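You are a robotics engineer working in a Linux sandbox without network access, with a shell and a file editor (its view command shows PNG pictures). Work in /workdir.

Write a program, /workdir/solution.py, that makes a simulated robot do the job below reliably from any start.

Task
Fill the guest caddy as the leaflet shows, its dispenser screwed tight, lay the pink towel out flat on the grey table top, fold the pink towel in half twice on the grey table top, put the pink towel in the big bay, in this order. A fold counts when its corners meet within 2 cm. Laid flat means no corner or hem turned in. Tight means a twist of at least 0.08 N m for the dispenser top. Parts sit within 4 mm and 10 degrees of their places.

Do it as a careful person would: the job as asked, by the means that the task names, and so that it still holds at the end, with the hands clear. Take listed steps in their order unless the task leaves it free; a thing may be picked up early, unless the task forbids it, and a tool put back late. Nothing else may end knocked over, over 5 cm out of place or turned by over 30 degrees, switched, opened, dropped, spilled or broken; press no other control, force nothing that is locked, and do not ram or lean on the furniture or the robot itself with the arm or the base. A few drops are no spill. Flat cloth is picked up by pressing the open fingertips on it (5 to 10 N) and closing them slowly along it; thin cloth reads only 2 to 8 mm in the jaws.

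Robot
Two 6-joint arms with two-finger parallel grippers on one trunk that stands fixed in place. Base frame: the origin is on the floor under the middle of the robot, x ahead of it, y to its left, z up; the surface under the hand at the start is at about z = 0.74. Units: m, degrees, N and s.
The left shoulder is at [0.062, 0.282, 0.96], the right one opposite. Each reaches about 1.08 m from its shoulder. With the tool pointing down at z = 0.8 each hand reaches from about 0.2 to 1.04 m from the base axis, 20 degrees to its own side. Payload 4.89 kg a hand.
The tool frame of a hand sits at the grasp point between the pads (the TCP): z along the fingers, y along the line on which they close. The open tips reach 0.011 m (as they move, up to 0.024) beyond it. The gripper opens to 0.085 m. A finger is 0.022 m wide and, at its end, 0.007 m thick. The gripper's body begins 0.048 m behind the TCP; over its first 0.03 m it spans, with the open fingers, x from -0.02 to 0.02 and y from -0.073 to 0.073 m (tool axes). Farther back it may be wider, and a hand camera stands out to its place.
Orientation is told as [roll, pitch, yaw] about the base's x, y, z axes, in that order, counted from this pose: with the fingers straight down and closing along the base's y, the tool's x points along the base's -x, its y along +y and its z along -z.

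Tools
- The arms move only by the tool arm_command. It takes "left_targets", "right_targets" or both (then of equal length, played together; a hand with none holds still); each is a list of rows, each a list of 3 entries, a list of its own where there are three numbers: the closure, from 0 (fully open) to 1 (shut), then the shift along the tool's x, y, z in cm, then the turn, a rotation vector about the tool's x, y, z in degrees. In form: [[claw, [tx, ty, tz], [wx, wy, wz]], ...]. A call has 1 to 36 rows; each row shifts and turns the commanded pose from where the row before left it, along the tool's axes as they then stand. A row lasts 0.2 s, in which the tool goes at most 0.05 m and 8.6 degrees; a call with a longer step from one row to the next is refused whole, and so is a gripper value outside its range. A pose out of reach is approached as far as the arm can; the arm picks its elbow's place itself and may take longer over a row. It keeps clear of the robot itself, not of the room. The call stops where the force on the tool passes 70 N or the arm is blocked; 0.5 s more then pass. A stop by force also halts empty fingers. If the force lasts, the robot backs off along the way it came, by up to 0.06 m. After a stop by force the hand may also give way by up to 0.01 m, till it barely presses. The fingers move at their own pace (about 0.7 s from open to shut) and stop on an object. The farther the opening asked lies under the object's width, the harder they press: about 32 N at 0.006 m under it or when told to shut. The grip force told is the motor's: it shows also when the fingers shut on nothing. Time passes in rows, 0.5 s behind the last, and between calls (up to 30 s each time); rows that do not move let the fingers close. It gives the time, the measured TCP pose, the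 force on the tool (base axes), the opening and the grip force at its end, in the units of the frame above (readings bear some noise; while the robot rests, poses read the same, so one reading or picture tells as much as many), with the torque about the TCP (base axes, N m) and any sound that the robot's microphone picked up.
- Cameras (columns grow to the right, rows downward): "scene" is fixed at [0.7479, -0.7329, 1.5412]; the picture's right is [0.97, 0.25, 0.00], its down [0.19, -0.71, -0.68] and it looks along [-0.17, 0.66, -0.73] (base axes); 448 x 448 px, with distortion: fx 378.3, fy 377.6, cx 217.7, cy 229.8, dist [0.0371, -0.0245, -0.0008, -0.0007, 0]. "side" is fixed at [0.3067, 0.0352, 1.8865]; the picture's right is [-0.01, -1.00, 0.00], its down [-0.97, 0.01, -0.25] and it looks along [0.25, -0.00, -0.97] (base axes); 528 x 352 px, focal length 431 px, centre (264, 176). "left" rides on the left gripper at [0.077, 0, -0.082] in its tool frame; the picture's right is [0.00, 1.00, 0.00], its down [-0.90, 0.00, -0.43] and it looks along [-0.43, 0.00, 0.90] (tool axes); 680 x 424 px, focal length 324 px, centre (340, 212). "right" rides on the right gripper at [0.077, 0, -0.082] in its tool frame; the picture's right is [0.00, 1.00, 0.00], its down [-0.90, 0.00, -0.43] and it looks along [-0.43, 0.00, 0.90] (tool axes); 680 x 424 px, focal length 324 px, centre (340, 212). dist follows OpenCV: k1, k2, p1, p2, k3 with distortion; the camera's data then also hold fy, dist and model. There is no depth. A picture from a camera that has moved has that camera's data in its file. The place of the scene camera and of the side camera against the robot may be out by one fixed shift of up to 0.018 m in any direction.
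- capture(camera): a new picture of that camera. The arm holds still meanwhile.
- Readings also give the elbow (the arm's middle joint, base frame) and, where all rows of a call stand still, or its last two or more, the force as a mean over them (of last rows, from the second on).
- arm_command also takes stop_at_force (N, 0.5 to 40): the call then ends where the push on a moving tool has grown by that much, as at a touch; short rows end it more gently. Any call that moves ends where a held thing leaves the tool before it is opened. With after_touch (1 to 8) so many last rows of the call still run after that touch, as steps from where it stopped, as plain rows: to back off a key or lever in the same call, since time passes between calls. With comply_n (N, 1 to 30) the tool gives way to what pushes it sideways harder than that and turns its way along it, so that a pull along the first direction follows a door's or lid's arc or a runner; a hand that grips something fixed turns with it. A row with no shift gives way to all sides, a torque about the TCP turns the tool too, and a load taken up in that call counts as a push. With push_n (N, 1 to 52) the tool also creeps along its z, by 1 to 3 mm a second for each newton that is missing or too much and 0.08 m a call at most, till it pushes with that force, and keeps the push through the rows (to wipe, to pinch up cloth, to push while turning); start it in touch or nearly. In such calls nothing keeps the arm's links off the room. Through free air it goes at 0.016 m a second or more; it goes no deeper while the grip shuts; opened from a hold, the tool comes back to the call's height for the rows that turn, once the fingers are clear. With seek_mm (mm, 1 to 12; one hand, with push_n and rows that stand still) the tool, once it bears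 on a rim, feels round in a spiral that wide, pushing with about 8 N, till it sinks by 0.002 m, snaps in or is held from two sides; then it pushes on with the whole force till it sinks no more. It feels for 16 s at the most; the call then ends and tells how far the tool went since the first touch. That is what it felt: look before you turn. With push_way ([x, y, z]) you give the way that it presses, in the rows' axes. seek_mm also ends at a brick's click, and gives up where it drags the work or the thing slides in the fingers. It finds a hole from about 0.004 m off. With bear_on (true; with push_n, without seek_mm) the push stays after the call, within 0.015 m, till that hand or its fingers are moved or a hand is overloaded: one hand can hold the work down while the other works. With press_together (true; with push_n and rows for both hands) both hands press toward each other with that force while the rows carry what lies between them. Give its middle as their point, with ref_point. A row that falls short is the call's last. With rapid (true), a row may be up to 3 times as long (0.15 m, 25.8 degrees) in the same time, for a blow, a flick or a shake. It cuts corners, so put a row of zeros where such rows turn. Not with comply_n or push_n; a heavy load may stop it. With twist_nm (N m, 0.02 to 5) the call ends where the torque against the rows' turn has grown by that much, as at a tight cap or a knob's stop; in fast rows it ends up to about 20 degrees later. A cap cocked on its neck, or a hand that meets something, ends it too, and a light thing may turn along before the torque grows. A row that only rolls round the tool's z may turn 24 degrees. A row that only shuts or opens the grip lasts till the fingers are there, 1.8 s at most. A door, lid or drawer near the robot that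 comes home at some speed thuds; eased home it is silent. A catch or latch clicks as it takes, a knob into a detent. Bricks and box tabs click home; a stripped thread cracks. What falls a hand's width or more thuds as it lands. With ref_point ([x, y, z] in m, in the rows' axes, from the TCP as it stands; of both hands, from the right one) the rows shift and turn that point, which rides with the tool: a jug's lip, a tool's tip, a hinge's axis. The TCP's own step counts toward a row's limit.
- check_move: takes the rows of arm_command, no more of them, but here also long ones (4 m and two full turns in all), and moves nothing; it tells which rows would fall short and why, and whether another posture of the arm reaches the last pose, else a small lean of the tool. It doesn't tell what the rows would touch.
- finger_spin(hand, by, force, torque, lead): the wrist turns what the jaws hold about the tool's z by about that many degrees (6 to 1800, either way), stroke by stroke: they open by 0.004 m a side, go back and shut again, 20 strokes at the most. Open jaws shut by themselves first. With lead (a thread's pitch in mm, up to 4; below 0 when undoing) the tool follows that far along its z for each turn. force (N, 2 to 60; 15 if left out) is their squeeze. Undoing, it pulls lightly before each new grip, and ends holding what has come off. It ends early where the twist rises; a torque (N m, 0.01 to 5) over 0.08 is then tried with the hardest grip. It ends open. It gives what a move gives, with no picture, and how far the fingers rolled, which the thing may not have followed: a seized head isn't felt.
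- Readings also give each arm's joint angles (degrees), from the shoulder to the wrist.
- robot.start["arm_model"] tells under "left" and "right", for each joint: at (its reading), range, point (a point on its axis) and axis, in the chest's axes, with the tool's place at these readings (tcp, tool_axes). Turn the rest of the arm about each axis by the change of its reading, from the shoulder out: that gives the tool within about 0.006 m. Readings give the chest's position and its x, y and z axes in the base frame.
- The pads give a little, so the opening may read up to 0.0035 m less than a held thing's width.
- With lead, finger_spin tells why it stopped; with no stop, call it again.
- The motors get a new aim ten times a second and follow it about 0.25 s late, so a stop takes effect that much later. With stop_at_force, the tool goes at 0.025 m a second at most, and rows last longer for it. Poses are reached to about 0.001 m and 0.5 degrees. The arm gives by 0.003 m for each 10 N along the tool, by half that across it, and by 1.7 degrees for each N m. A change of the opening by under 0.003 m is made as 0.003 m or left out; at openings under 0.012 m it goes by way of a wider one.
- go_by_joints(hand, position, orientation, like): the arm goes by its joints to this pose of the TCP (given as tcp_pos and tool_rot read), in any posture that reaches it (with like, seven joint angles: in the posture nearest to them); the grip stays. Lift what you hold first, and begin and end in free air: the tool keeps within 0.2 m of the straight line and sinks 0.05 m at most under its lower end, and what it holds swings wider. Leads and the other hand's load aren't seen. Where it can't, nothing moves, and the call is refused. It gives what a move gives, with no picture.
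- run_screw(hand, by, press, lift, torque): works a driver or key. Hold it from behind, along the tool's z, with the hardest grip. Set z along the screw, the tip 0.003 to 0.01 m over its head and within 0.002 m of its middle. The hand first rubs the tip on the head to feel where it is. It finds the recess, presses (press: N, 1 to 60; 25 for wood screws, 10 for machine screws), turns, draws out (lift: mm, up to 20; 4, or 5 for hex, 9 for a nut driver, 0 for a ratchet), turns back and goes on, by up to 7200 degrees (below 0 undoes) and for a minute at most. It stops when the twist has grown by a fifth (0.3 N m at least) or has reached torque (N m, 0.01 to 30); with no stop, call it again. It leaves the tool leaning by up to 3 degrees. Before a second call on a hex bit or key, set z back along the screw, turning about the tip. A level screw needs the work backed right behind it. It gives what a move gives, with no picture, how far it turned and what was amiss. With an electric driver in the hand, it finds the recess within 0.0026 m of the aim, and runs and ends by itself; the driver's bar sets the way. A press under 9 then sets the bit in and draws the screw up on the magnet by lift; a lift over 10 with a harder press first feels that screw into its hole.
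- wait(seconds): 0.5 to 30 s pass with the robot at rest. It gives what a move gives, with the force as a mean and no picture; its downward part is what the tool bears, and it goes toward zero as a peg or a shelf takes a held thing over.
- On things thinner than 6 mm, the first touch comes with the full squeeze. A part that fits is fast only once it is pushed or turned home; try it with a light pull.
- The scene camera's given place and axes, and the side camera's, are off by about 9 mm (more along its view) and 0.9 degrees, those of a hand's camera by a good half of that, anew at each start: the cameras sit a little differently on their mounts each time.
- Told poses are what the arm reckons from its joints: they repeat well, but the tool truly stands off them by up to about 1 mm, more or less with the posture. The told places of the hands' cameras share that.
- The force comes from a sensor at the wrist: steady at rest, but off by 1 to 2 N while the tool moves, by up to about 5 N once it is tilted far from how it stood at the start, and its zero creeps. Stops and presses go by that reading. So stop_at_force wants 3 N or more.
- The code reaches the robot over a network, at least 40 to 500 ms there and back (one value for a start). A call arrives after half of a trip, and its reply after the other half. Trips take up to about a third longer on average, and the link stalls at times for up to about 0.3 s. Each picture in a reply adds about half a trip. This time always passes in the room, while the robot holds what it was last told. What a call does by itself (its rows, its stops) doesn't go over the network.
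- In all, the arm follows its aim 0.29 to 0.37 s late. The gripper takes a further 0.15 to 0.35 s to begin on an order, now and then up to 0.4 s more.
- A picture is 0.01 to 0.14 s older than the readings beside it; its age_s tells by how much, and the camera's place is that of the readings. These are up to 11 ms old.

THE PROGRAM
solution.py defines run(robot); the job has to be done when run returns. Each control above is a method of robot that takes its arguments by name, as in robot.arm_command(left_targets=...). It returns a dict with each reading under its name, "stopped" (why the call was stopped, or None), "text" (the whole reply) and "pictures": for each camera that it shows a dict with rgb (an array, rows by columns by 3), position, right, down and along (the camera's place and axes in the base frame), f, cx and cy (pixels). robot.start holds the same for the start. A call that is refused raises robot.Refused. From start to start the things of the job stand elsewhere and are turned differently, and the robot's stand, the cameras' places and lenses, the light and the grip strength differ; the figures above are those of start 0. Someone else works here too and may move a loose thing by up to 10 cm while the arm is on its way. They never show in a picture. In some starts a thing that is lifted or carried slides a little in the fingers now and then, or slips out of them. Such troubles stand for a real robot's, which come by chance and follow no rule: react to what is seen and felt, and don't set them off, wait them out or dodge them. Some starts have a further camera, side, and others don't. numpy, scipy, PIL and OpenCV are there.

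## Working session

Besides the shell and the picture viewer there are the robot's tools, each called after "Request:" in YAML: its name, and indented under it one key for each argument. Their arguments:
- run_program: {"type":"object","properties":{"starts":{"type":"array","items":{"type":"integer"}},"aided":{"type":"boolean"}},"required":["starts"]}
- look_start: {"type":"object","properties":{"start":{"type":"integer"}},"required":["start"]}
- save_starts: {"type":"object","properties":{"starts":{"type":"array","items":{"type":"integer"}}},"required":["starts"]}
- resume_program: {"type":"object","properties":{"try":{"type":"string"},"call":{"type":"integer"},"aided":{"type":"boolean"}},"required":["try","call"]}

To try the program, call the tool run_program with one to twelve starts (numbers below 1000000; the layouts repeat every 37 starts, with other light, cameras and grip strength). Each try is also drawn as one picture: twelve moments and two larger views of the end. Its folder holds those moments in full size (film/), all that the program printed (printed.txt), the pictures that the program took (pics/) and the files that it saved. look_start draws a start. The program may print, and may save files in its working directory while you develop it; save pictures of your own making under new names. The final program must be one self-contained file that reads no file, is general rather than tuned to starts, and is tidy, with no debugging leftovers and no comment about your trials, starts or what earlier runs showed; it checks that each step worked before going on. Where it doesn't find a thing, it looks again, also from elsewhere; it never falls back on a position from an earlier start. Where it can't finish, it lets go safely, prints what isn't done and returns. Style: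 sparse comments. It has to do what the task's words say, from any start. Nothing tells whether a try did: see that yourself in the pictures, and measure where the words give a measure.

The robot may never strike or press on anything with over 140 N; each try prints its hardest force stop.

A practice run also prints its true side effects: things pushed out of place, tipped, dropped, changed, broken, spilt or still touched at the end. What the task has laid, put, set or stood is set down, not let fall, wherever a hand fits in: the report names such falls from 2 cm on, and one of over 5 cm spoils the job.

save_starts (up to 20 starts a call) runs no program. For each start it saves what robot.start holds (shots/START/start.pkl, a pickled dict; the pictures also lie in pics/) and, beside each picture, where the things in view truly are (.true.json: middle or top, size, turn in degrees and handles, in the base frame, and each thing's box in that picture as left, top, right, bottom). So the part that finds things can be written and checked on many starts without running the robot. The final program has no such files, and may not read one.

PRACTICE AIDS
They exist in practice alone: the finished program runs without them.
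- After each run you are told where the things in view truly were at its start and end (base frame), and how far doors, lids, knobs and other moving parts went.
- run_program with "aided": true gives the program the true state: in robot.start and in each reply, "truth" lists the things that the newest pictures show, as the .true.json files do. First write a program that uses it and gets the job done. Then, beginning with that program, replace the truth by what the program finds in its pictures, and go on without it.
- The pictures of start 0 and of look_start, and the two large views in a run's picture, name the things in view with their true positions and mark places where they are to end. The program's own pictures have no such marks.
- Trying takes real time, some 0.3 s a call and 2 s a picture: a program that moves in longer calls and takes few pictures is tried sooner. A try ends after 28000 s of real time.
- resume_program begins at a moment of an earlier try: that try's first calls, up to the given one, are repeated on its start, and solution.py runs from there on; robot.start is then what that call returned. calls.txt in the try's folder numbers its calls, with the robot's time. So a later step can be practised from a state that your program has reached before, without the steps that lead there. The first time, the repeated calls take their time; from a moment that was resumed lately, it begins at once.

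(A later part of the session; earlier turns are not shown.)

```bash
cd /workdir; cat src/a_base.py src/a_dbg.py src/b_arm.py src/j_run.py src/x_all.py src/x_towel.py; cat tools/build.sh
```

```text
import functools
import itertools
import math

import cv2
import numpy as np
from scipy.ndimage import gaussian_filter1d, median_filter, minimum_filter1d
from scipy.spatial import ConvexHull

DOWN = np.diag([-1.0, 1.0, -1.0])
UP = np.array([0.0, 0.0, 1.0])
TABLE = 0.74


def vec(*a):
    return np.array(a, float)


def unit(v):
    v = np.asarray(v, float)
    return v / (np.linalg.norm(v) + 1e-12)


def norm(v):
    return float(np.linalg.norm(v))


def rot(v):
    """Rotation matrix of a rotation vector in degrees."""
    return cv2.Rodrigues(np.radians(np.asarray(v, float)))[0]


def rotvec(R):
    return np.degrees(cv2.Rodrigues(R)[0].ravel())


def rz(a):
    return rot([0, 0, a])


def heading(a):
    return vec(math.cos(math.radians(a)), math.sin(math.radians(a)), 0)


def bearing(v):
    return math.degrees(math.atan2(v[1], v[0]))


def wrap(a, period=360.0):
    return (a + period / 2) % period - period / 2


def at(p, z):
    return vec(p[0], p[1], z)


def tool(yaw=0.0, pitch=0.0, roll=0.0):
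    """Tool axes: fingers down, then rolled, pitched and turned about the base axes."""
    return rz(yaw) @ rot([0, pitch, 0]) @ rot([roll, 0, 0]) @ DOWN


def yaw_of(R):
    """The yaw of tool axes, whichever way they lean."""
    return math.degrees(math.atan2(-R[1, 0] - R[0, 1], R[1, 1] - R[0, 0]))


def angle(a, b):
    return math.degrees(math.acos(np.clip(unit(a) @ unit(b), -1, 1)))


class Pose:
    def __init__(self, p, R=None):
        self.p, self.R = np.array(p, float), np.eye(3) if R is None else R

    def __call__(self, *x):
        return np.asarray(x[0] if len(x) == 1 else x, float) @ self.R.T + self.p

    def __matmul__(self, other):
        return Pose(self(other.p), self.R @ other.R)

    def __add__(self, shift):
        return Pose(self.p + shift, self.R)

    def inverse(self):
        return Pose(-self.R.T @ self.p, self.R.T)

    @property
    def yaw(self):
        return bearing(self.R[:, 0])

    @property
    def tilt(self):
        return angle(self.R[:, 2], UP)


class Failed(Exception):
    """A step did not work."""

import time, pickle
from scipy.spatial.transform import Rotation
T0 = time.time()
_LOG = open('log.txt', 'w')
TRUTH = {}
NOW = [0.0]
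NAMES = {'bottle': 'square dispenser bottle', 'jar': 'round guest jar', 'lid': 'wooden jar lid', 'holder': 'oblong soap holder', 'soap': 'yellow guest soap', 'pump': 'dispenser top', 'caddy': 'guest caddy'}
def _f(x):
    if isinstance(x, np.ndarray): return str(np.round(x, 1 if np.abs(x).max() > 3 else 3).tolist()).replace(' ', '')
    return '%.3f' % x if isinstance(x, (float, np.floating)) else x
def log(*a):
    print('%4.0f' % NOW[0], *[_f(x) for x in a], file=_LOG, flush=True)
def show(B, tag, h, goal=None):
    NOW[0] = B.reply['time_s']
    log(tag, h.side[0], h.p if goal is None else 'off ' + str(((h.p - goal) * 1000).round(1)), 'yaw %.0f' % yaw_of(h.R), 'F', h.force.round(1), 'gap %.1f' % (h.gap * 1000), (B.reply['stopped'] or '')[:160])
_N = [0]
def keep(job, hand, reply):
    NOW[0] = job.body.reply['time_s']
    t = {t['name']: t for t in reply.get('truth', [])}
    TRUTH.clear(); TRUTH.update(t)
    p = dict(reply['pictures'][hand.side]); p['png'] = cv2.imencode('.png', p.pop('rgb'))[1]
    p.update(tag=_N[0], cam=hand.side, truth=t, tool=(hand.p, hand.R, hand.gap), time=NOW[0], fix=(hand.mount['fix'].p, hand.mount['fix'].R, hand.mount.get('grey')),
             parts={n: (q.p, q.R) for n, q in list(job.room.parts.items()) + [(k, getattr(job.room, k)) for k in ('caddy', 'board', 'leaflet')] if q})
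    with open('views.pkl', 'ab') as f: pickle.dump(p, f)
    log('pic', _N[0], hand.side[0]); _N[0] += 1
def err(name, pose):
    t = TRUTH.get(NAMES[name])
    if not t: return ''
    s = CADDY if name == 'caddy' else SHAPES[name]
    return 'err %s tilt %.0f/%s' % (((pose((s.low + s.high) / 2) - t['centre']) * 1000).round(1), pose.tilt, t['tilt'])
V = {}
def towel_truth(tag=''):
    t = TRUTH.get('pink towel')
    if t:
        c = np.array(t['own_corners'])
        log('  T' + tag, c, t['lies_open'], t['top_z'], 'sides', np.array([norm(c[i] - c[(i + 1) % 4]) for i in range(4)]))
def towel_log(o):
    towel_truth()
    pose, half = o.box()
    log('  O', pose.p[:2], '%.1f' % pose.yaw, 2 * half, 'area %.3f' % o.share, 'whole' if o.whole else 'cut', 'FLAT' if o.is_flat() else '', ' '.join('%s:%.1f' % (_f(c.tip[:2]), c.fault) for c in o.corners if c.fault < 3))
def peek(job):
    r = job.robot.capture(camera='scene')
    TRUTH.clear(); TRUTH.update({t['name']: t for t in r.get('truth', [])}); towel_truth('p')
def keep_start(robot):
    pickle.dump({k: v for k, v in robot.start.items() if k not in ('pictures', 'truth', 'text')}, open('start.pkl', 'wb'))
def which(p):
    t = TRUTH.get('pink towel')
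    if not t: return -2
    d = np.linalg.norm((np.array(t['own_corners']) - p)[:, :2], axis=1)
    return d.argmin() if d.min() < 0.02 else -1
def true_corners(corner):
    t = TRUTH.get('pink towel')
    if not t: return ''
    c = np.array(t['own_corners']); D = np.linalg.norm((c[:, None] - c[None])[..., :2], axis=2) * 1000
    return 'TRUE adj %.0f max %.0f %s' % (max(D[i, i - 1] for i in range(4)), D.max(), _f((corner.inverse()(c[np.argsort(c[:, 2])])[:, :2] * 1000).round()))
def attempt(left): pass


FELL_SHORT = 'it fell short'


def tip_reach(gap):
    """How far the finger tips stand beyond the TCP at an opening."""
    return float(np.interp(gap, [0, 0.021, 0.0425, 0.059, 0.072, 0.0852], [0.0244, 0.0246, 0.0227, 0.0193, 0.016, 0.0114]))


def claw_for(gap):
    return float(np.clip(1 - gap / 0.0852, 0, 1))


def distance(a, b):
    """The free distance between two sets of balls."""
    return (np.linalg.norm(a[:, None, :3] - b[:, :3], axis=2) - a[:, 3:] - b[:, 3]).min()


class Hand:
    """Latest readings and the kinematics of one arm."""

    def __init__(self, side, start):
        self.side = side
        self.sign = 1 if side == 'left' else -1
        self.claw, self.held, self.bite, self.table_y = 0.0, None, None, 0.0
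        self.mount = {'fix': Pose([0, 0, 0]), 'known': False}
        model = start['arm_model'][side]
        chest, axes = vec(*start['chest position']), np.array(start['chest axes']).T
        used = [k for k, a in enumerate(model['axis']) if norm(a) > 0.5]
        self.used = used
        self.q0 = np.array(model['at'])[used]
        self.limits = np.array(model['range'])[used]
        self.points = np.array(model['point'])[used] @ axes.T + chest
        self.axes = np.array([unit(axes @ model['axis'][k]) for k in used])
        self.read(start)
        self.p0, self.R0 = self.p, self.R

    def read(self, reply):
        s = self.side
        roll, pitch, yaw = reply[s + '_tool_rot']
        self.p, self.R = vec(*reply[s + '_tcp_pos']), tool(yaw, pitch, roll)
        self.force = vec(*reply.get(s + '_mean force', reply[s + '_ft_force']))
        self.torque = vec(*reply[s + '_torque'])
        self.gap = reply[s + '_finger_gap']
        self.q = np.array(reply[s + '_joint angles'])[self.used]

    @property
    def pose(self):
        return Pose(self.p, self.R)

    def chain(self, q):
        R, t = np.eye(3), np.zeros(3)
        points, axes = [], []
        for a, c, dq in zip(self.axes, self.points, q - self.q0):
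            points.append(R @ c + t)
            axes.append(R @ a)
            J = rot(a * dq)
            R, t = R @ J, R @ (c - J @ c) + t
        return R @ self.p0 + t, R @ self.R0, np.array(points), np.array(axes)

    def swing(self, p):
        return bearing(p - self.points[0]) - bearing(self.p0 - self.points[0])

    @functools.lru_cache(64)
    def solve(self, pose):
        """The joint angles and the joints' places for a pose, or None."""
        q = self.q0.copy()
        swing = self.swing(pose(0, 0, -0.24))
        q[0] += swing * self.axes[0, 2]
        q[5] = wrap(q[5] + (yaw_of(pose.R) - yaw_of(self.R0) - swing) * self.axes[5, 2])
        for _ in range(14):
            p, R, points, axes = self.chain(q)
            e = np.hstack([pose.p - p, 0.3 * np.radians(rotvec(pose.R @ R.T))])
            if norm(e) < 1e-3:
                return q, points
            J = np.hstack([np.cross(axes, p - points), 0.3 * axes]).T
            dq = np.degrees(J.T @ np.linalg.solve(J @ J.T + 1e-4 * np.eye(6), e))
            q += dq * min(1, 25 / (np.abs(dq).max() + 1e-9))
        return None

    def reaches(self, pose):
        """Whether the arm takes this pose with ease, its wrist clear of the trunk, the table and what may stand at its ends."""
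        solved = self.solve(pose)
        if not solved or pose.p[0] < 0.22:
            return False
        q, points = solved
        return bool((q > self.limits[:, 0] + 6).all() and (q < self.limits[:, 1] - 6).all() and q[2] > 20
                    and abs(q[4] - 90) < 68 and points[3, 2] > TABLE + 0.09 and norm((points[5] - points[0])[:2]) > 0.225
                    and np.abs(points[3:, 1] - self.table_y).max() < 0.66)

    def balls(self, pose):
        """Balls (x, y, z, radius) that cover the hand, the wrist and the forearm at a pose."""
        balls = [(*pose(p), r) for *p, r in ((0, 0, -0.24, 0.06), (0, 0, -0.16, 0.05), (0, -0.035, -0.075, 0.04), (0, 0.035, -0.075, 0.04),
                                             (0.075, 0, -0.087, 0.035), (0, 0, -0.01, 0.035))]
        solved = self.solve(pose)
        if solved:
            elbow, first, second = solved[1][2:5]
            balls += [(*p, 0.06) for p in (second, first, 0.75 * first + 0.25 * elbow, 0.5 * (first + elbow))]
        return np.array(balls)

    def eased(self, p, R, axis=None):
        """These tool axes, leaned as little as the arm needs to reach p."""
        if axis is None:
            axis = unit(np.cross(UP, p - self.points[0]))
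        for lean in (0, 12, -12, 24, -24, 36, -36, 48, -48):
            if self.reaches(Pose(p, rot(axis * lean) @ R)):
                return rot(axis * lean) @ R
        raise Failed('a pose is out of reach')

    def sweep(self, start, goal, shares):
        """Poses between two others, turning the way round that the wrist allows."""
        yaws = [wrap(yaw_of(q.R) - self.swing(q.p)) + self.swing(q.p) for q in (start, goal)]
        ends = [rz(-y) @ q.R for y, q in zip(yaws, (start, goal))]
        spin = rotvec(ends[1] @ ends[0].T)
        return [Pose(start.p + t * (goal.p - start.p), rz(yaws[0] + t * (yaws[1] - yaws[0])) @ rot(t * spin) @ ends[0]) for t in shares]


class Body:
    """Both arms: turns lists of way points (position, axes, claw) into rows."""

    def __init__(self, robot):
        self.robot = robot
        self.left, self.right = Hand('left', robot.start), Hand('right', robot.start)
        self.reply = robot.start

    def call(self, name, **args):
        try:
            self.reply = getattr(self.robot, name)(**args)
        except self.robot.Refused as refusal:
            raise Failed(f'the robot refused ({refusal})') from None
        self.left.read(self.reply)
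        self.right.read(self.reply)
        return self.reply

    def apart(self, poses):
        """The free distance between the arms; a hand without a pose stands where it is."""
        return distance(*(h.balls(poses.get(h, h.pose)) for h in (self.left, self.right)))

    def rows(self, paths, step, turn):
        state = {h: (h.p, h.R, h.claw) for h in paths}
        rows = {h: [] for h in paths}
        for k in range(len(next(iter(paths.values())))):
            legs, n = {}, 1
            for h, path in paths.items():
                p, R, claw = state[h]
                goal = tuple(path[k]) + (None,) * (3 - len(path[k]))
                state[h] = tuple(old if new is None else new for old, new in zip(state[h], goal))
                legs[h] = (state[h][0] - p, R, rotvec(R.T @ state[h][1]))
                n = max(n, math.ceil(norm(legs[h][0]) / step), math.ceil(norm(legs[h][2]) / turn))
            for h, (shift, R, spin) in legs.items():
                for _ in range(n):
                    rows[h].append([float(state[h][2]), (R.T @ shift * 100 / n).tolist(), (spin / n).tolist()])
                    R = R @ rot(spin / n)
        return rows

    def play(self, paths, step=0.048, turn=8.4, **options):
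        """Run way points for one or both hands; returns why it stopped, or None."""
        rows = self.rows(paths, step, turn)
        poses = {h: h.pose for h in paths}
        least = min(0.015, self.apart(poses) - 0.005)
        for k, row in enumerate(zip(*rows.values())):
            poses = {h: q @ Pose(vec(*r[1]) / 100, rot(r[2])) for (h, q), r in zip(poses.items(), row)}
            if (len(rows[next(iter(rows))]) - k) % 2 and self.apart(poses) < least:
                raise Failed('the arms would meet')
        for k in range(0, len(next(iter(rows.values()))), 36):
            part = {h.side + '_targets': r[k:k + 36] for h, r in rows.items()}
            reply = self.call('arm_command', **part, **options)
            for h, r in rows.items():
                h.claw = r[k:k + 36][-1][0]
            if reply['stopped']:
                return reply['stopped']
        if not options and any(norm(h.p - q.p) > 0.03 for h, q in poses.items()):
            log('SHORT', [(h.p - q.p).round(3) for h, q in poses.items()], reply['text'][:900])  #D
            return FELL_SHORT
        return None

    def go(self, hand, *path, **options):
        return self.play({hand: path}, **options)

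    def roll(self, hand, by, rate, **options):
        """Turn the wrist clockwise, by at most this rate in a row; returns why it stopped, or None."""
        n = math.ceil(abs(by) / rate)
        rows = [[hand.claw, [0, 0, 0], [0, 0, by / n]]] * n
        return self.call('arm_command', **{hand.side + '_targets': rows}, **options)['stopped']


class Whole(Filling, Folding):
    def prepare(self):
        self.find_parts(self.survey())
        if self.ease_caddy():
            self.find_caddy(self.left)

    def clear_table(self):
        self.room.cloth[:] = 0
        self.make_room()

    def withdraw(self):
        """Leave nothing in the hands, and the hands clear of everything."""
        if any(h.held for h in self.hands):
            self.back_off()
        elif any(self.holds(h) for h in self.hands):
            self.drop(in_place=True)
        if self.room.caddy:
            self.hover({})


def run(robot):
    job = Whole(robot)
    steps = [('find the things', job.prepare)]
    steps += [(f'fit the {name}', functools.partial(job.install, name)) for name in ORDER]
    steps += [('make room for the towel', job.clear_table), ('lay out, fold and stow the towel', job.put_away)]
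    steps = steps[:variant(robot)]  #D
    try:
        while steps:
            steps[0][1]()
            steps.pop(0)
    except Failed as trouble:
        print(f'Stopped: {trouble}. Not done: {"; ".join(what for what, _ in steps)}.')
    try:
        job.withdraw()
    except Failed as trouble:
        print(f'The hands could not be drawn back: {trouble}.')

def variant(robot):
    V.update(seed=int(robot.start['right_tcp_pos'][0] * 1e4), limit=1150, top=5, peel=0.036, sq=-25, bay=-40, never=-1, lax=0.005,
             f1=dict(open=0.047, bias=0.001, drag=0.04, low=0.004, aside=(0.018, -0.018), recline=60),
             f2=dict(open=0.05, bias=0.003, drag=0.05, low=0.012, aside=(0.022, -0.031), recline=45))
    return 9
def attempt(left):
    r = np.random.default_rng(V['seed'] * 10 + left)
    V['f2'].update(open=r.choice([0.052, 0.06]), bias=r.choice([0.0015, 0.003]))
    V.update(sqo=r.choice([0.065, 0.072]), sto=r.choice([0.065, 0.072]))
    log('ATTEMPT', left, V['f2']['open'], V['f2']['bias'] * 1000, V['sqo'], V['sto'])
import traceback
def _install(self, name, real=Whole.install):
    try:
        if NOW[0] < 700: real(self, name)
    except Exception:
        log('CRASH', traceback.format_exc()); self.back_off()
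Whole.install = _install

STARTS = {0.4156: 17, 0.6687: 54, 0.6346: 91, 0.6242: 128, 0.6366: 165, 0.6336: 202, 0.6166: 16, 0.6458: 53, 0.4121: 90, 0.5361: 33, 0.5704: 70, 0.543: 107}
def run(robot):
    job = Whole(robot)
    s = STARTS.get(round(robot.start['right_tcp_pos'][0], 4), 16); k = list(STARTS.values()).index(s)
    variant(k)
    log(s, V)
    job.survey()
    job.room.cloth[:] = 0
    try:
        job.ease_caddy()
        job.make_room()
        job.put_away()
    except Failed as e:
        log('END', e)
def variant(k):
    last = (0, 40)[k % 2]
    V.update(limit=200, recess=0.017, squares=1, wide=(0.0, 0.03)[k // 6],
             f1=dict(open=0.047, bias=0.001, drag=0.04, low=(0.004, 0.009)[k % 2], aside=(0.018, -0.018), last=last, recline=(60, 45, 60)[k // 2 % 3]),
             f2=dict(open=0.05, bias=0.005, drag=0.05, low=(0.012, 0.016)[k % 2], aside=(0.022, -0.031), last=last, recline=(80, 80, 60)[k // 2 % 3]))
#!/bin/sh
cd /workdir
if [ "$1" = final ]; then cat src/a_base.py src/[b-w]_*.py | grep -v '  #D$' > solution.py; else cat src/[a-w]_*.py $@ > solution.py; fi
python -m pyflakes solution.py 2>/dev/null | grep -v "multiple\|imported but" | head; python -m py_compile solution.py
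```

```bash
cd /workdir; cat src/h_towel.py src/g_outline.py
```

```text
AWAY, LEFT = vec(1, 0, 0), vec(0, 1, 0)
HANG, ZONE = 0.235, 0.47
HEM, ASIDE, BITE = 0.008, 0.018, 0.044


class Bite:
    """A pinch near a tip of the cloth, which lies this way from it.

    At an edge the outer finger starts at the offset and closes inward; with no offset both close on the tip itself.
    The tool may lean about the closing line, tilt so that the outer finger scoops under a thick edge,
    and recline as it lays the cloth down, so that the layers do not shear.
    """

    def __init__(self, tip, way, inward, offset, yaw, opening, layers=1, lean=0, tilt=0, recline=0, level=TABLE):
        self.tip, self.inward, self.offset, self.yaw, self.lean, self.tilt = tip, inward, offset, yaw, lean, tilt
        self.twist, self.opening, self.layers, self.recline, self.level = yaw - bearing(way), opening, layers, recline, level

    @property
    def travel(self):
        """The tool's way while it closes."""
        return rot(np.cross(UP, self.inward) * self.tilt) @ self.inward * self.opening / 2 * (self.offset is not None)

    def pose(self, hand):
        height = 0.0035 * self.layers + 0.006 + abs(self.lean) / 6000 - self.travel[2] / 2
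        tips = at(self.tip if self.offset is None else self.tip + self.offset + self.travel, self.level + height)
        R = rot(np.cross(self.inward, UP) * self.tilt) @ rot(self.inward * self.lean) @ tool(self.yaw)
        R = hand.eased(tips + 0.02 * UP, R, self.inward)
        return Pose(tips - R[:, 2] * tip_reach(self.opening), R)

    def carried(self, hand, tips, way, share=0):
        """The tool's pose when the cloth leaves the jaws this way, with a share of its recline."""
        R = rot(np.cross(way, UP) * self.recline * share) @ rot(way * self.lean) @ tool(bearing(way) + self.twist)
        R = hand.eased(tips - R[:, 2] * tip_reach(0), R)
        return Pose(tips + abs(self.lean) / 6000 * UP - R[:, 2] * tip_reach(0), R)


class Handling(Job):
    """Looking at, pinching and carrying cloth."""

    def tips(self, hand):
        return hand.pose(0, 0, tip_reach(hand.gap))

    def holds(self, hand):
        return hand.claw > 0.99 and hand.gap > 0.001

    def way(self, hand):
        """The way that the cloth leaves the jaws."""
        return heading(yaw_of(hand.R) - hand.bite.twist)

    def carry(self, *stations, step=0.04):
        """Take hands through stations, each {hand: (finger tips, way that the cloth leaves the jaws)}."""
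        paths, last = {h: [] for h in stations[0]}, {h: h.pose for h in stations[0]}
        for station in stations:
            goals = {h: h.bite.carried(h, *place) for h, place in station.items()}
            shares = (0.5, 1) if max(norm(rotvec(last[h].R.T @ q.R)) for h, q in goals.items()) > 40 else (1,)
            for h, q in goals.items():
                paths[h] += [(s.p, s.R) for s in h.sweep(last[h], q, shares)]
            last = goals
        stop = self.body.play(paths, step=step)
        if 'held thing' in (stop or '') and min(h.gap for h in paths) > 0.002:
            log('carry on', stop[:80])  #D
            nearest = np.argmin(sum(np.linalg.norm([p for p, _ in path] - h.p, axis=1) for h, path in paths.items()))
            stop = self.body.play({h: path[nearest:] for h, path in paths.items()}, step=step)
        for h in paths: show(self.body, 'carry', h, last[h].p)  #D
        if stop or min(h.gap for h in paths) < 0.001:
            raise Failed(f'the towel was lost or caught ({stop})')

    def raised(self, hands, *heights):
        """Stations straight above the hands."""
        return [{h: (self.tips(h) + z * UP, self.way(h)) for h in hands} for z in heights]

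    def hover(self, goals):
        """Take hands to poses through the free air over the table; an idle hand makes way."""
        for h in self.hands:
            if h not in goals and not self.holds(h) and norm(h.p - self.rest(h).p) > 0.02:
                goals[h] = (self.rest(h), 0.0)
        paths = {}
        for h, (goal, claw) in goals.items():
            level = max(min(h.p[2], goal.p[2]), TABLE + (0.14 if norm((goal.p - h.p)[:2]) > 0.06 else 0))
            passing = max(h.p[1], goal.p[1]) > self.room.caddy.p[1] - 0.02
            paths[h] = [(at(q.p, max(q.p[2], level, TABLE + 0.23 * (passing and q.p[1] > self.room.caddy.p[1] - 0.17))), q.R, claw)
                        for q in h.sweep(h.pose, goal, (0, 0.33, 0.67, 1))] + [(goal.p, goal.R)]
        stop = self.body.play(paths) if paths else None
        if stop == FELL_SHORT:
            stop = [self.body.play({h: paths[h][1:]}) for h in sorted(paths, key=lambda h: h.p[0]) * 2][-1]
        if stop:
            raise Failed(f'the arm stopped on its way ({stop})')

    def outline(self, hand, target, distance, z=CLOTH, yaw=0, pitches=(16, 6, -4, 26, -14, -24), radius=0.6):
        """Look down on the towel; the target appears just above the fingers."""
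        poses = [aimed(at(target, TABLE) + 0.21 * distance * heading(yaw), tool(yaw, pitch), distance) for pitch in pitches]
        self.hover({hand: (next((q for q in poses if hand.reaches(q)), poses[2]), 0.0)})
        outline = Outline(self.look(hand), z, target, radius)
        towel_log(outline)  #D
        return outline

    def can_pinch(self, hand, bite):
        try:
            pose = bite.pose(hand)
        except Failed:
            return False
        cloud = pose(gripper_cloud(bite.opening))
        return (self.room.clearance(cloud[cloud[:, 2] > TABLE + 0.02]) > 0.002
                and (not self.holds(self.other(hand)) or self.body.apart({hand: pose + 0.06 * UP}) > 0.02))

    def handiest(self, hand, tip, way, later, choices, opening, level=TABLE):
        """Of the choices (way to close, offset), the best pinch for cloth that is to lie another way later; or None."""
        bites = [Bite(tip, way, inward, offset, bearing(inward) + side, opening, level=level) for inward, offset in choices for side in (90, -90)]
        bites.sort(key=lambda b: wrap(b.yaw - hand.swing(tip)) ** 2 + 2 * wrap(bearing(later) + b.twist + 15 * hand.sign) ** 2)
        return next((b for b in bites if self.can_pinch(hand, b)), None)

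    def bite(self, hand, corner, later, partner=None):
        """A pinch at a corner. Cloth buckles best along a hem; if possible, that toward a partner corner."""
        hems = [rz(turn) @ corner.inward for turn in (45, -45)]
        choices = [(a, HEM * a + ASIDE * b) for a, b in (hems, hems[::-1])]
        first = [] if partner is None else [max(choices, key=lambda c: c[0] @ (partner - corner.tip))]
        return (self.handiest(hand, corner.tip, corner.inward, later, first, BITE)
                or self.handiest(hand, corner.tip, corner.inward, later, choices, BITE))

    def close(self, bites, press):
        """Shut the pressed fingers slowly; cloth that buckles away from a pad may interrupt that."""
        for _ in range(5):
            shares = np.r_[np.linspace(0, 1, math.ceil(max(h.gap for h in bites) / 0.0052) + 1)[1:], 1, 1]
            stop = self.body.play({h: [(h.p + t * b.travel * h.gap / b.opening, None, claw_for((1 - t) * h.gap)) for t in shares]
                                   for h, b in bites.items()}, push_n=press)
            if stop: log('close', stop[:60], [h.gap for h in bites])  #D
            if 'held thing' not in (stop or ''):
                break
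        return stop

    def pinch(self, bites):
        """Press the open finger tips on the cloth and close them along it; returns the hands that missed."""
        starts = {h: b.pose(h) for h, b in bites.items()}
        press = max(10 if b.layers > 1 else 7 if b.level == TABLE else V['top'] for b in bites.values())
        self.hover({h: (q + 0.03 * UP, claw_for(bites[h].opening)) for h, q in starts.items()})
        self.body.play({h: [(q.p,)] for h, q in starts.items()}, step=0.005, stop_at_force=16)
        stop = self.body.play({h: [(None,)] * 6 for h in bites}, push_n=press)
        stop = stop or self.close(bites, press)
        for h, b in bites.items():
            h.bite = b
            show(self.body, 'pinch %.0f c%d' % (b.opening * 1000, which(b.tip)), h, starts[h].p); log('  at', h.side[0], self.tips(h) * 1000)  #D
        missed = [h for h, b in bites.items() if stop or not 0.0007 + 0.0015 * b.layers < h.gap < 0.01 + 0.005 * b.layers]
        if missed:
            self.release(missed)
        return missed

    def take(self, bites):
        """Pinch up the cloth; a hand that misses looks again and bites wider."""
        if not all(bites.values()):
            raise Failed('the cloth is out of reach')
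        for _ in range(3):
            bites = {h: bites[h] for h in self.pinch(bites)}
            if not bites:
                return
            for h, b in bites.items():
                b.opening = min(b.opening + 0.009, 0.08)
                if b.offset is not None and b.layers == 1:
                    corners = self.outline(h, b.tip + 0.02 * AWAY, 0.28).corners
                    b.tip = min([c.tip for c in corners if norm(c.tip - b.tip) < 0.04] or [b.tip], key=lambda p: norm(p - b.tip))
                    b.offset = b.offset + 0.003 * b.inward
        raise Failed('the cloth could not be pinched')

    def release(self, hands, cramped=False):
        """Open by the outer finger as far as there is room, so that the pinched ridge falls flat, and lift off."""
        paths = {}
        for h in hands:
            wider = 0.022 if cramped else h.bite.opening - h.gap
            out = unit(at(h.R[:, 1], 0)) * np.sign(wrap(h.bite.yaw - bearing(h.bite.inward))) * wider / 2
            away = (((1, 0.02), (1, 0.06), (1, 0.06)) if cramped else ((1.3, 0.02), (1.4, 0.06), (1.4, 0.06))
                    if h.bite.offset is not None else ((1.5, 0.004), (1.9, 0.012), (1.9, 0.06)))
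            cloud = h.pose(gripper_cloud(round(h.gap + wider, 3)))
            share = next((s for s in (1, 0.6, 0.2, -0.3) if self.room.leeway(cloud + s * away[0][0] * out + 0.002 * UP) > 0.001), -0.6)
            if share < 1: log('release', h.side, share)  #D
            paths[h] = [(h.p + t * share * out, None, claw_for(h.gap + t * wider)) for t in (0.25, 0.5, 0.75, 1, 1, 1)]
            paths[h] += [(h.p + t * share * out + z * UP,) for t, z in away]
        self.body.play(paths, step=0.021)

    def drop(self, in_place=False):
        """Set down what is still held of the towel, drawn out so that a corner shows, or in place if it lies there already."""
        held, c = [h for h in self.hands if self.holds(h)], self.centre
        if held and in_place and max(self.tips(h)[2] for h in held) < TABLE + 0.035:
            self.release(held)
            held = []
        if len(held) == 2:
            self.release([self.right])
        self.hover({})
        if held:
            hand, way = held[0], -held[0].sign * LEFT
            self.carry(*self.raised([hand], 0.03), *[{hand: (c + d * way + z * UP, way)} for d, z in
                                                     ((0.1, 0.36), (0.17, 0.36), (0.14, 0.28), (0.02, 0.15), (-0.13, 0.025))])
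            self.release([hand])

    def nudge(self, hand, face, way, shift):
        """Slide a thing along by pushing on its face with the flanks of both fingers."""
        p = face - 0.011 * way + (0.003 + tip_reach(0.085)) * UP
        R = hand.eased(p, tool(bearing(way) % 180), AWAY)
        self.hover({hand: (Pose(p - 0.008 * way + 0.04 * UP, R), 0.0)})
        self.body.go(hand, (p - 0.008 * way,), step=0.014)
        self.body.go(hand, (p + shift * way,), step=0.005, stop_at_force=25)
        show(self.body, 'nudge', hand)  #D
        moved = (hand.p - p) @ way * way
        self.body.go(hand, (hand.p - 0.006 * way,), (hand.p - 0.006 * way + 0.06 * UP,))
        return moved

    def free_band(self):
        """The levels y between which the table is free of the board and the caddy."""
        return self.room.board(0, 0.085, 0)[1], self.room.caddy(vec(-1, 1)[:, None] * (0.13, 0, 0) - (0, 0.14, 0))[:, 1].min()

    def ease_caddy(self):
        """Where the towel would be cramped, slide the empty caddy aside a little; returns whether it did."""
        room, (low, high) = self.room, self.free_band()
        shift = min(ZONE - 0.03 - high + low, 0.035)
        if shift > 0.008:
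            room.caddy += self.nudge(self.left, room.caddy(0, 0.0446, FLOOR + 0.005), room.caddy.R[:, 1], shift)
        return shift > 0.008

    def make_room(self):
        """Slide the board aside a little and mark out where the towel is to lie."""
        room, (low, high) = self.room, self.free_band()
        shift = min(ZONE - high + low, 0.04)
        if shift > 0.008:
            room.board = Pose(room.board.p + self.nudge(self.right, room.board(0, 0.085, 0), -room.caddy.R[:, 1], shift), room.caddy.R)
        low, high = self.free_band()
        self.near, self.far = room.caddy.p[0] - 0.18, room.caddy.p[0] + 0.15
        if room.leaflet:
            foot = room.leaflet(np.linspace(-0.21, 0.21, 15)[:, None] * LEFT)
            self.far = min(foot[foot[:, 1] < high + 0.02, 0], default=self.far)
        x = min(self.far - SHORT / 2 - 0.045, max(0.49, (self.near + self.far) / 2))
        self.centre = vec(x, min(max((low + high) / 2, high - ZONE / 2), high - LONG / 2 - 0.016), TABLE)
        log('zone', self.near, self.far, low, high, self.centre, shift)  #D


class Spreading(Handling):
    """Laying the towel out flat."""

    def stretch(self):
        """Draw the hands apart till the cloth between them is taut; returns its length."""
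        n = min(34, int((0.49 - norm(self.tips(self.left) - self.tips(self.right))) / 0.007))
        rows = {h.side + '_targets': [[1.0, (h.R.T @ LEFT * h.sign * d).tolist(), [0, 0, 0]] for d in [0.35] * max(n, 1) + [-0.4]] for h in self.hands}
        self.body.call('arm_command', **rows, stop_at_force=3.5, after_touch=1)
        if min(h.gap for h in self.hands) < 0.001:
            raise Failed('the towel slipped')
        return norm(self.tips(self.left) - self.tips(self.right))

    def lift(self, x, z, ways):
        """Raise the two held corners side by side and pull the cloth between them taut."""
        apart = np.clip(norm(self.tips(self.left) - self.tips(self.right)), 0.26, 0.39)
        self.carry({h: (self.tips(h) + 0.05 * UP - h.sign * 0.005 * LEFT, self.way(h)) for h in self.hands},
                   {h: (vec(x, self.centre[1] + h.sign * apart / 2, z), way) for h, way in zip(self.hands, ways)})
        return self.stretch()

    def drape(self, start, end, hang, ways, low):
        """Lay the hanging cloth down so that it trails from the level x = start to the hands at x = end."""
        s = np.sign(end - start)
        path = [(start, hang + 0.02), (start + s * 0.035, hang - 0.015), (end - s * 0.4 * hang, 0.45 * hang + low),
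                (end - s * 0.035, 0.02 + low), (end - s * 0.01, low + 0.002), (end, low)]
        aside = min(0, self.free_band()[1] - 0.03 - self.tips(self.left)[1])
        self.carry(*[{h: (vec(x, self.tips(h)[1] + aside, TABLE + z), way) for h, way in zip(self.hands, ways)} for x, z in path], step=0.025)

    def lay_edge(self, s):
        """With the corners of a long edge in the hands, lift the towel and lay it out; s = 1 lays away from the robot."""
        ways = [unit(vec(-s, -h.sign, 0)) for h in self.hands]
        start = np.clip(self.centre[0] - s * (SHORT / 2 + 0.07), max(self.near - 0.03, 0.24), self.far)
        end = min(start + s * max(0.255, SHORT / 2 - 0.035 + abs(self.centre[0] - start)), self.far - 0.05)
        length = self.lift(start, TABLE + HANG + 0.05, ways)
        log('edge length', length, [round(wrap(h.bite.twist + bearing(w), 180)) for h, w in zip(self.hands, ways)])  #D
        peek(self)  #D
        self.drape(start, end, HANG, ways, 0.008)
        self.release(self.hands)

    def let_corner_go(self, hand):
        way = -hand.sign * LEFT
        self.carry({hand: (at(self.tips(hand), TABLE + 0.012) + 0.035 * way, way)})
        self.release([hand])

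    def first_corner(self, heap):
        """Pinch a corner that stands out from the heap, with whichever hand suits; returns that hand."""
        options = [(heap.awkwardness(c, heading(55 * h.sign)) + 1.5 * (h is self.right) + sum(0.7 for p in self.bitten if norm(p - c.tip) < 0.03), h, c)
                   for h in self.hands for c in heap.corners + [heap.tip(heading(a)) for a in range(0, 360, 60)]]
        for _, hand, corner in sorted(options, key=lambda o: o[0]):
            bite = self.bite(hand, corner, -hand.sign * LEFT)
            if bite:
                self.bitten.append(corner.tip)
                self.take({hand: bite})
                return hand
        raise Failed('no corner is within reach')

    def trail(self, hand):
        """Hang the towel from the held corner and drag it till a clean corner trails behind; returns that."""
        way, c = -hand.sign * LEFT, self.centre
        for turn in (0, 45, -45):
            self.hover({})
            self.carry(*self.raised([hand], 0.03, 0.1), {hand: (c + 0.15 * way + 0.51 * UP, rz(turn) @ way)})
            if turn:
                beat = (hand.R.T @ (7.5 * UP - 6 * way))
                self.body.call('arm_command', **{hand.side + '_targets': [[1.0, (beat * s).tolist(), [0, 0, 0]] for s in (1, -1, 0) * 3 + (0,)]}, rapid=True)
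            self.carry(*[{hand: (c + way * d + z * UP, rz(turn) @ way)} for d, z in ((0.13, 0.46), (0.07, 0.41), (-0.1, 0.34), (-0.27, 0.27))])
            outline = self.outline(self.other(hand), c + 0.06 * way, 0.36)
            last = outline.tip(way)
            log('last', norm(last.tip - self.tips(hand)))  #D
            if norm(last.tip - self.tips(hand)) < 0.335:
                raise Failed('what is held is no corner')
            corners = [q for q in outline.corners if (last.tip - q.tip) @ way < 0.09 and (q.tip - self.tips(hand)) @ way > 0.19]
            corner = min(corners + [last], key=lambda q: q.fault + (last.tip - q.tip) @ way / 0.2 + angle(q.inward, -way) / 200)
            log('trailing', corner.tip, corner.fault, norm(corner.tip - self.tips(hand)))  #D
            if corner.fault < 1.15:
                break
        return corner

    def open_out(self, hand):
        """From any corner in this hand: get hold of a long edge, if need be by way of a diagonal, and lay that out."""
        c, ways = self.centre, (-LEFT, LEFT)
        other, corner = self.other(hand), self.trail(hand)
        self.take({other: self.bite(other, corner, hand.sign * LEFT)})
        s = np.sign(np.cross(self.tips(hand) - corner.tip, corner.inward)[2]) * hand.sign
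        length = self.lift(c[0], TABLE + 0.28, ways)
        log('diagonal', length, s)  #D
        peek(self)  #D
        if length < 0.398:
            return self.lay_edge(s)
        start = min(self.far - 0.035, c[0] + 0.15)
        self.drape(start, start - 0.25, 0.21, ways, 0.045)
        self.take_flap(vec(start - 0.11, c[1], 0))

    def take_flap(self, flaps):
        """Of the towel doubled along its diagonal, take the upper flap by its long edge and lay it out."""
        hand = self.left
        self.let_corner_go(hand)
        outline = self.outline(hand, flaps + 0.07 * LEFT - 0.03 * AWAY, 0.38)
        if outline.right_flap_on_top():
            log('right flap')  #D
            corner = self.outline(hand, flaps + (-0.09, 0.16, 0), 0.3).tip(heading(115))
            self.take({hand: self.bite(hand, corner, unit(vec(-1, -1, 0)), corner.tip + heading(-70))})
            hand = self.right
            self.let_corner_go(hand)
            outline = self.outline(hand, flaps - 0.05 * LEFT, 0.33)
        held = self.tips(self.other(hand))
        tips = [c for c in outline.corners if c.inward[0] < -0.6 and c.fault < 3] or [outline.tip(heading(18 * hand.sign))]
        corner = min(tips, key=lambda c: abs(norm(c.tip - held) - 0.36))
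        self.take({hand: self.bite(hand, corner, unit(vec(-1, -hand.sign, 0)), held)})
        self.lay_edge(1)

    def take_long_edge(self, outline, last):
        """Pinch two corners that bound a long edge, rather not that held last; returns which way to lay it, or 0."""
        pairs, slack = [], 1.8 if outline.share > 0.75 else 1
        for a in outline.corners:
            for b in outline.corners:
                along = a.tip - b.tip
                off = abs(angle(a.inward, -along) - 45) + abs(angle(b.inward, along) - 45)
                if (along[1] > 0.25 and abs(norm(along) - LONG) < 0.023 * slack and max(a.fault, b.fault) < 1.4 * slack and off < 28 * slack
                        and np.cross(along, a.inward)[2] * np.cross(along, b.inward)[2] > 0):
                    pairs.append((a.fault + b.fault + off / 20 + abs(norm(along) - LONG) / 0.01 + 1.5 * last * -a.inward[0], a, b))
        for _, a, b in sorted(pairs, key=lambda p: p[0]):
            s = np.sign(np.cross(a.tip - b.tip, a.inward)[2])
            bites = {h: self.bite(h, c, vec(-s, -h.sign, 0), d.tip) for h, c, d in zip(self.hands, (a, b), (b, a))}
            if all(bites.values()):
                self.take(bites)
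                return s
        return 0

    def spread(self):
        """Work on the towel till it lies flat; returns its outline."""
        self.bitten, s = [], 0
        for _ in range(10):
            try:
                outline = self.outline(self.right, self.centre, 0.52)
                if outline.is_flat():
                    return outline
                if NOW[0] > V.get('limit', 1e9): break  #D
                s = outline.share > 0.55 and self.take_long_edge(outline, s)
                self.lay_edge(s) if s else self.open_out(self.first_corner(outline))
            except Failed as trouble:
                print(f'towel: {trouble}')
                log('FAILED', trouble)  #D
                self.drop()
        raise Failed('it does not lie flat')


LONG, SHORT = 0.412, 0.27
CLOTH = TABLE + 0.003


def crossing(p, a, q, b):
    return p + a * np.linalg.lstsq(np.c_[a, -b], q - p, rcond=None)[0][0]


class Corner:
    def __init__(self, tip, inward, fault):
        self.tip, self.inward, self.fault = tip, inward, fault


class Outline:
    """The towel's border in one picture, taken to lie on the level z."""

    def __init__(self, view, z, around, radius):
        self.view = view
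        places = view.ground(np.dstack(np.meshgrid(*map(np.arange, view.size))), z)
        mask = np.uint8((view.colour('pink') * view.clear > 0.5) & (np.linalg.norm(places[..., :2] - around[:2], axis=2) < radius))
        mask = cv2.morphologyEx(cv2.medianBlur(mask, 3), cv2.MORPH_CLOSE, np.ones((3, 3), np.uint8))
        blobs = [b for b in cv2.findContours(mask, cv2.RETR_EXTERNAL, cv2.CHAIN_APPROX_NONE)[0] if cv2.contourArea(b) > 600]
        if not blobs:
            raise Failed('the towel is not to be seen')
        loop = view.ground(gaussian_filter1d(max(blobs, key=cv2.contourArea)[:, 0].astype(float), 1.2, axis=0, mode='wrap'), z)
        area = np.cross(loop, np.roll(loop, -1, axis=0))[:, 2].sum() / 2
        self.points = resample(loop if area > 0 else loop[::-1], 0.002)[0]
        self.share, self.middle = abs(area) / (LONG * SHORT), self.points.mean(axis=0)
        self.real = sample(cv2.erode(view.clear, np.ones((7, 7), np.uint8)), view.project(self.points)) > 0.9
        self.whole = self.real.mean() > 0.98
        behind, ahead = (np.roll(self.points, n, axis=0) - self.points for n in (10, -10))
        inner = np.degrees(np.arctan2(np.cross(ahead, behind)[:, 2], (ahead * behind).sum(axis=1))) % 360
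        sharpest = (inner < 135) & (inner == minimum_filter1d(inner, 21, mode='wrap'))
        self.corners = [self.corner(k) for k in np.flatnonzero(sharpest & (minimum_filter1d(self.real, 15, mode='wrap') > 0))]

    def corner(self, k):
        """The corner at a border point; its fault tells how unlike a corner of the hem it looks."""
        lines, crooked = [], 0
        for s in (1, -1):
            arm = self.points.take(k + s * np.arange(3, 20), axis=0, mode='wrap')
            middle = arm.mean(axis=0)
            _, sizes, axes = np.linalg.svd(arm - middle)
            lines.append((middle, axes[0] * np.sign(axes[0] @ (arm[-1] - arm[0]))))
            crooked += sizes[1] / 4
        (p, a), (q, b) = lines
        meet = crossing(p, a, q, b)
        blunt = norm(meet - self.points[k])
        inward = unit(np.cross(UP, a - b) + a + b)
        return Corner(meet if blunt < 0.005 else self.points[k], inward, abs(angle(a, b) - 90) / 20 + blunt / 0.006 + crooked / 0.002)

    def awkwardness(self, corner, way):
        """Low for a clean corner that stands out from the heap, if possible this way."""
        return corner.fault + angle(corner.inward, self.middle - corner.tip) / 45 - (corner.tip - self.middle) @ way / 0.08

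    def tip(self, way):
        """The corner that stands out farthest this way."""
        k = np.where(self.real, self.points @ way, -9).argmax()
        near = [c for c in self.corners if norm(c.tip - self.points[k]) < 0.02]
        return min(near, key=lambda c: c.fault) if near else self.corner(k)

    def seam(self, start, way):
        """How clearly an edge runs on over the cloth from a place, about this way."""
        along, across = np.arange(0.012, 0.075, 0.002)[:, None, None], np.arange(-0.012, 0.0121, 0.001)[:, None]
        best = 0
        for turn in range(-14, 15, 2):
            d = rz(turn) @ way
            light = sample(self.view.light, self.view.project(start + along * d + across * np.cross(UP, d)))
            sharp = light - gaussian_filter1d(light, 3, axis=1)
            best = max(best, np.abs(np.median(sharp, axis=0))[5:-5].max())
        return best

    def near(self, corner, turn):
        """Of the border near a pose, the point that stands out farthest at this bearing from its x."""
        points = self.points[self.real & (np.linalg.norm((self.points - corner.p)[:, :2], axis=1) < 0.07)]
        if len(points) < 20:
            raise Failed('the towel has been moved')
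        return points[(points @ (corner.R @ heading(turn))).argmax()]

    def hem(self, corner, across, along):
        """The innermost edge on the cloth behind a corner, which faces the way across; returns a point on it and its direction."""
        xs, ys = np.arange(-0.09, 0.0061, 0.0005)[:, None], -np.arange(0.014, 0.061, 0.0015)[:, None, None]
        ways, edges = [along + slope * across for slope in np.arange(-0.24, 0.25, 0.03)], []
        for way in ways:
            light = sample(self.view.light, self.view.project(corner + xs * across + ys * way + 0.006 * UP))
            steps = np.median(gaussian_filter1d(light, 1.2, axis=1, order=1), axis=0)
            edges.append(np.abs(steps - median_filter(steps, 21)))
        edge = np.max(edges, axis=0)
        self.dbg = edge  #D
        k = next((k for k in range(50, len(xs)) if 0.016 + 2 * min(np.median(edge[:60]), 0.008) < edge[k] == edge[k - 7:k + 8].max()), len(xs) - 13)
        return corner + xs[k] * across, ways[np.argmax(edges, axis=0)[k]]

    def stack(self, corner):
        """Of the layers' corners near this one (x across the hems, y across the side): the uppermost, the foremost, the outermost."""
        x, y, _ = corner.R.T
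        front, side = self.near(corner, 17), self.near(corner, 81)
        p, a = self.hem(front + (side - front) @ y * y, x, y)
        q, b = self.hem(p, y, x)
        return crossing(p, a, q, b) - 0.0015 * y, front - 0.001 * (x + y), side - 0.0015 * y

    def right_flap_on_top(self):
        """Of the towel doubled along its diagonal, which flap lies uppermost."""
        right, left = self.tip(heading(-25)), self.tip(heading(25))
        between = self.points[(self.points[:, 1] > right.tip[1]) & (self.points[:, 1] < left.tip[1]) & self.real
                              & (self.points[:, 0] > min(left.tip[0], right.tip[0]) - 0.09)]
        if len(between) < 15:
            return True
        notch = between[((between - right.tip) @ np.cross(left.tip - right.tip, UP)).argmin()]
        return self.seam(notch, unit(notch - right.tip)) > self.seam(notch, unit(notch - left.tip))

    def box(self):
        """The enclosing rectangle: its pose, with x away from the robot, and its half sizes."""
        centre, size, turn = cv2.minAreaRect(np.float32(self.points[:, :2]))
        yaw = wrap(turn, 90)
        return Pose(at(centre, self.middle[2]), rz(yaw)), vec(*size[::1 if round((turn - yaw) / 90) % 2 == 0 else -1]) / 2

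    def four(self):
        """The corners nearest to those of the rectangle: far left, near left, near right, far right."""
        pose, half = self.box()
        return [self.tip(pose.R @ unit(np.sign(p))) for p in frame(*half)]

    def is_flat(self):
        corners = self.four()
        tips = np.array([c.tip for c in corners])
        sides = np.linalg.norm(tips - np.roll(tips, -1, axis=0), axis=1) / (SHORT, LONG, SHORT, LONG)
        return (self.whole and (np.abs(sides - 1) < (0.04, 0.055) * 2).all() and max(c.fault for c in corners) < 2.2 and self.share > 0.99)

    def is_oblong(self, least, most):
        """Whether it fills a rectangle of a size between these."""
        size = 2 * self.box()[1]
        return self.whole and (size > least).all() and (size < most).all() and self.share * LONG * SHORT > 0.905 * size.prod()
```

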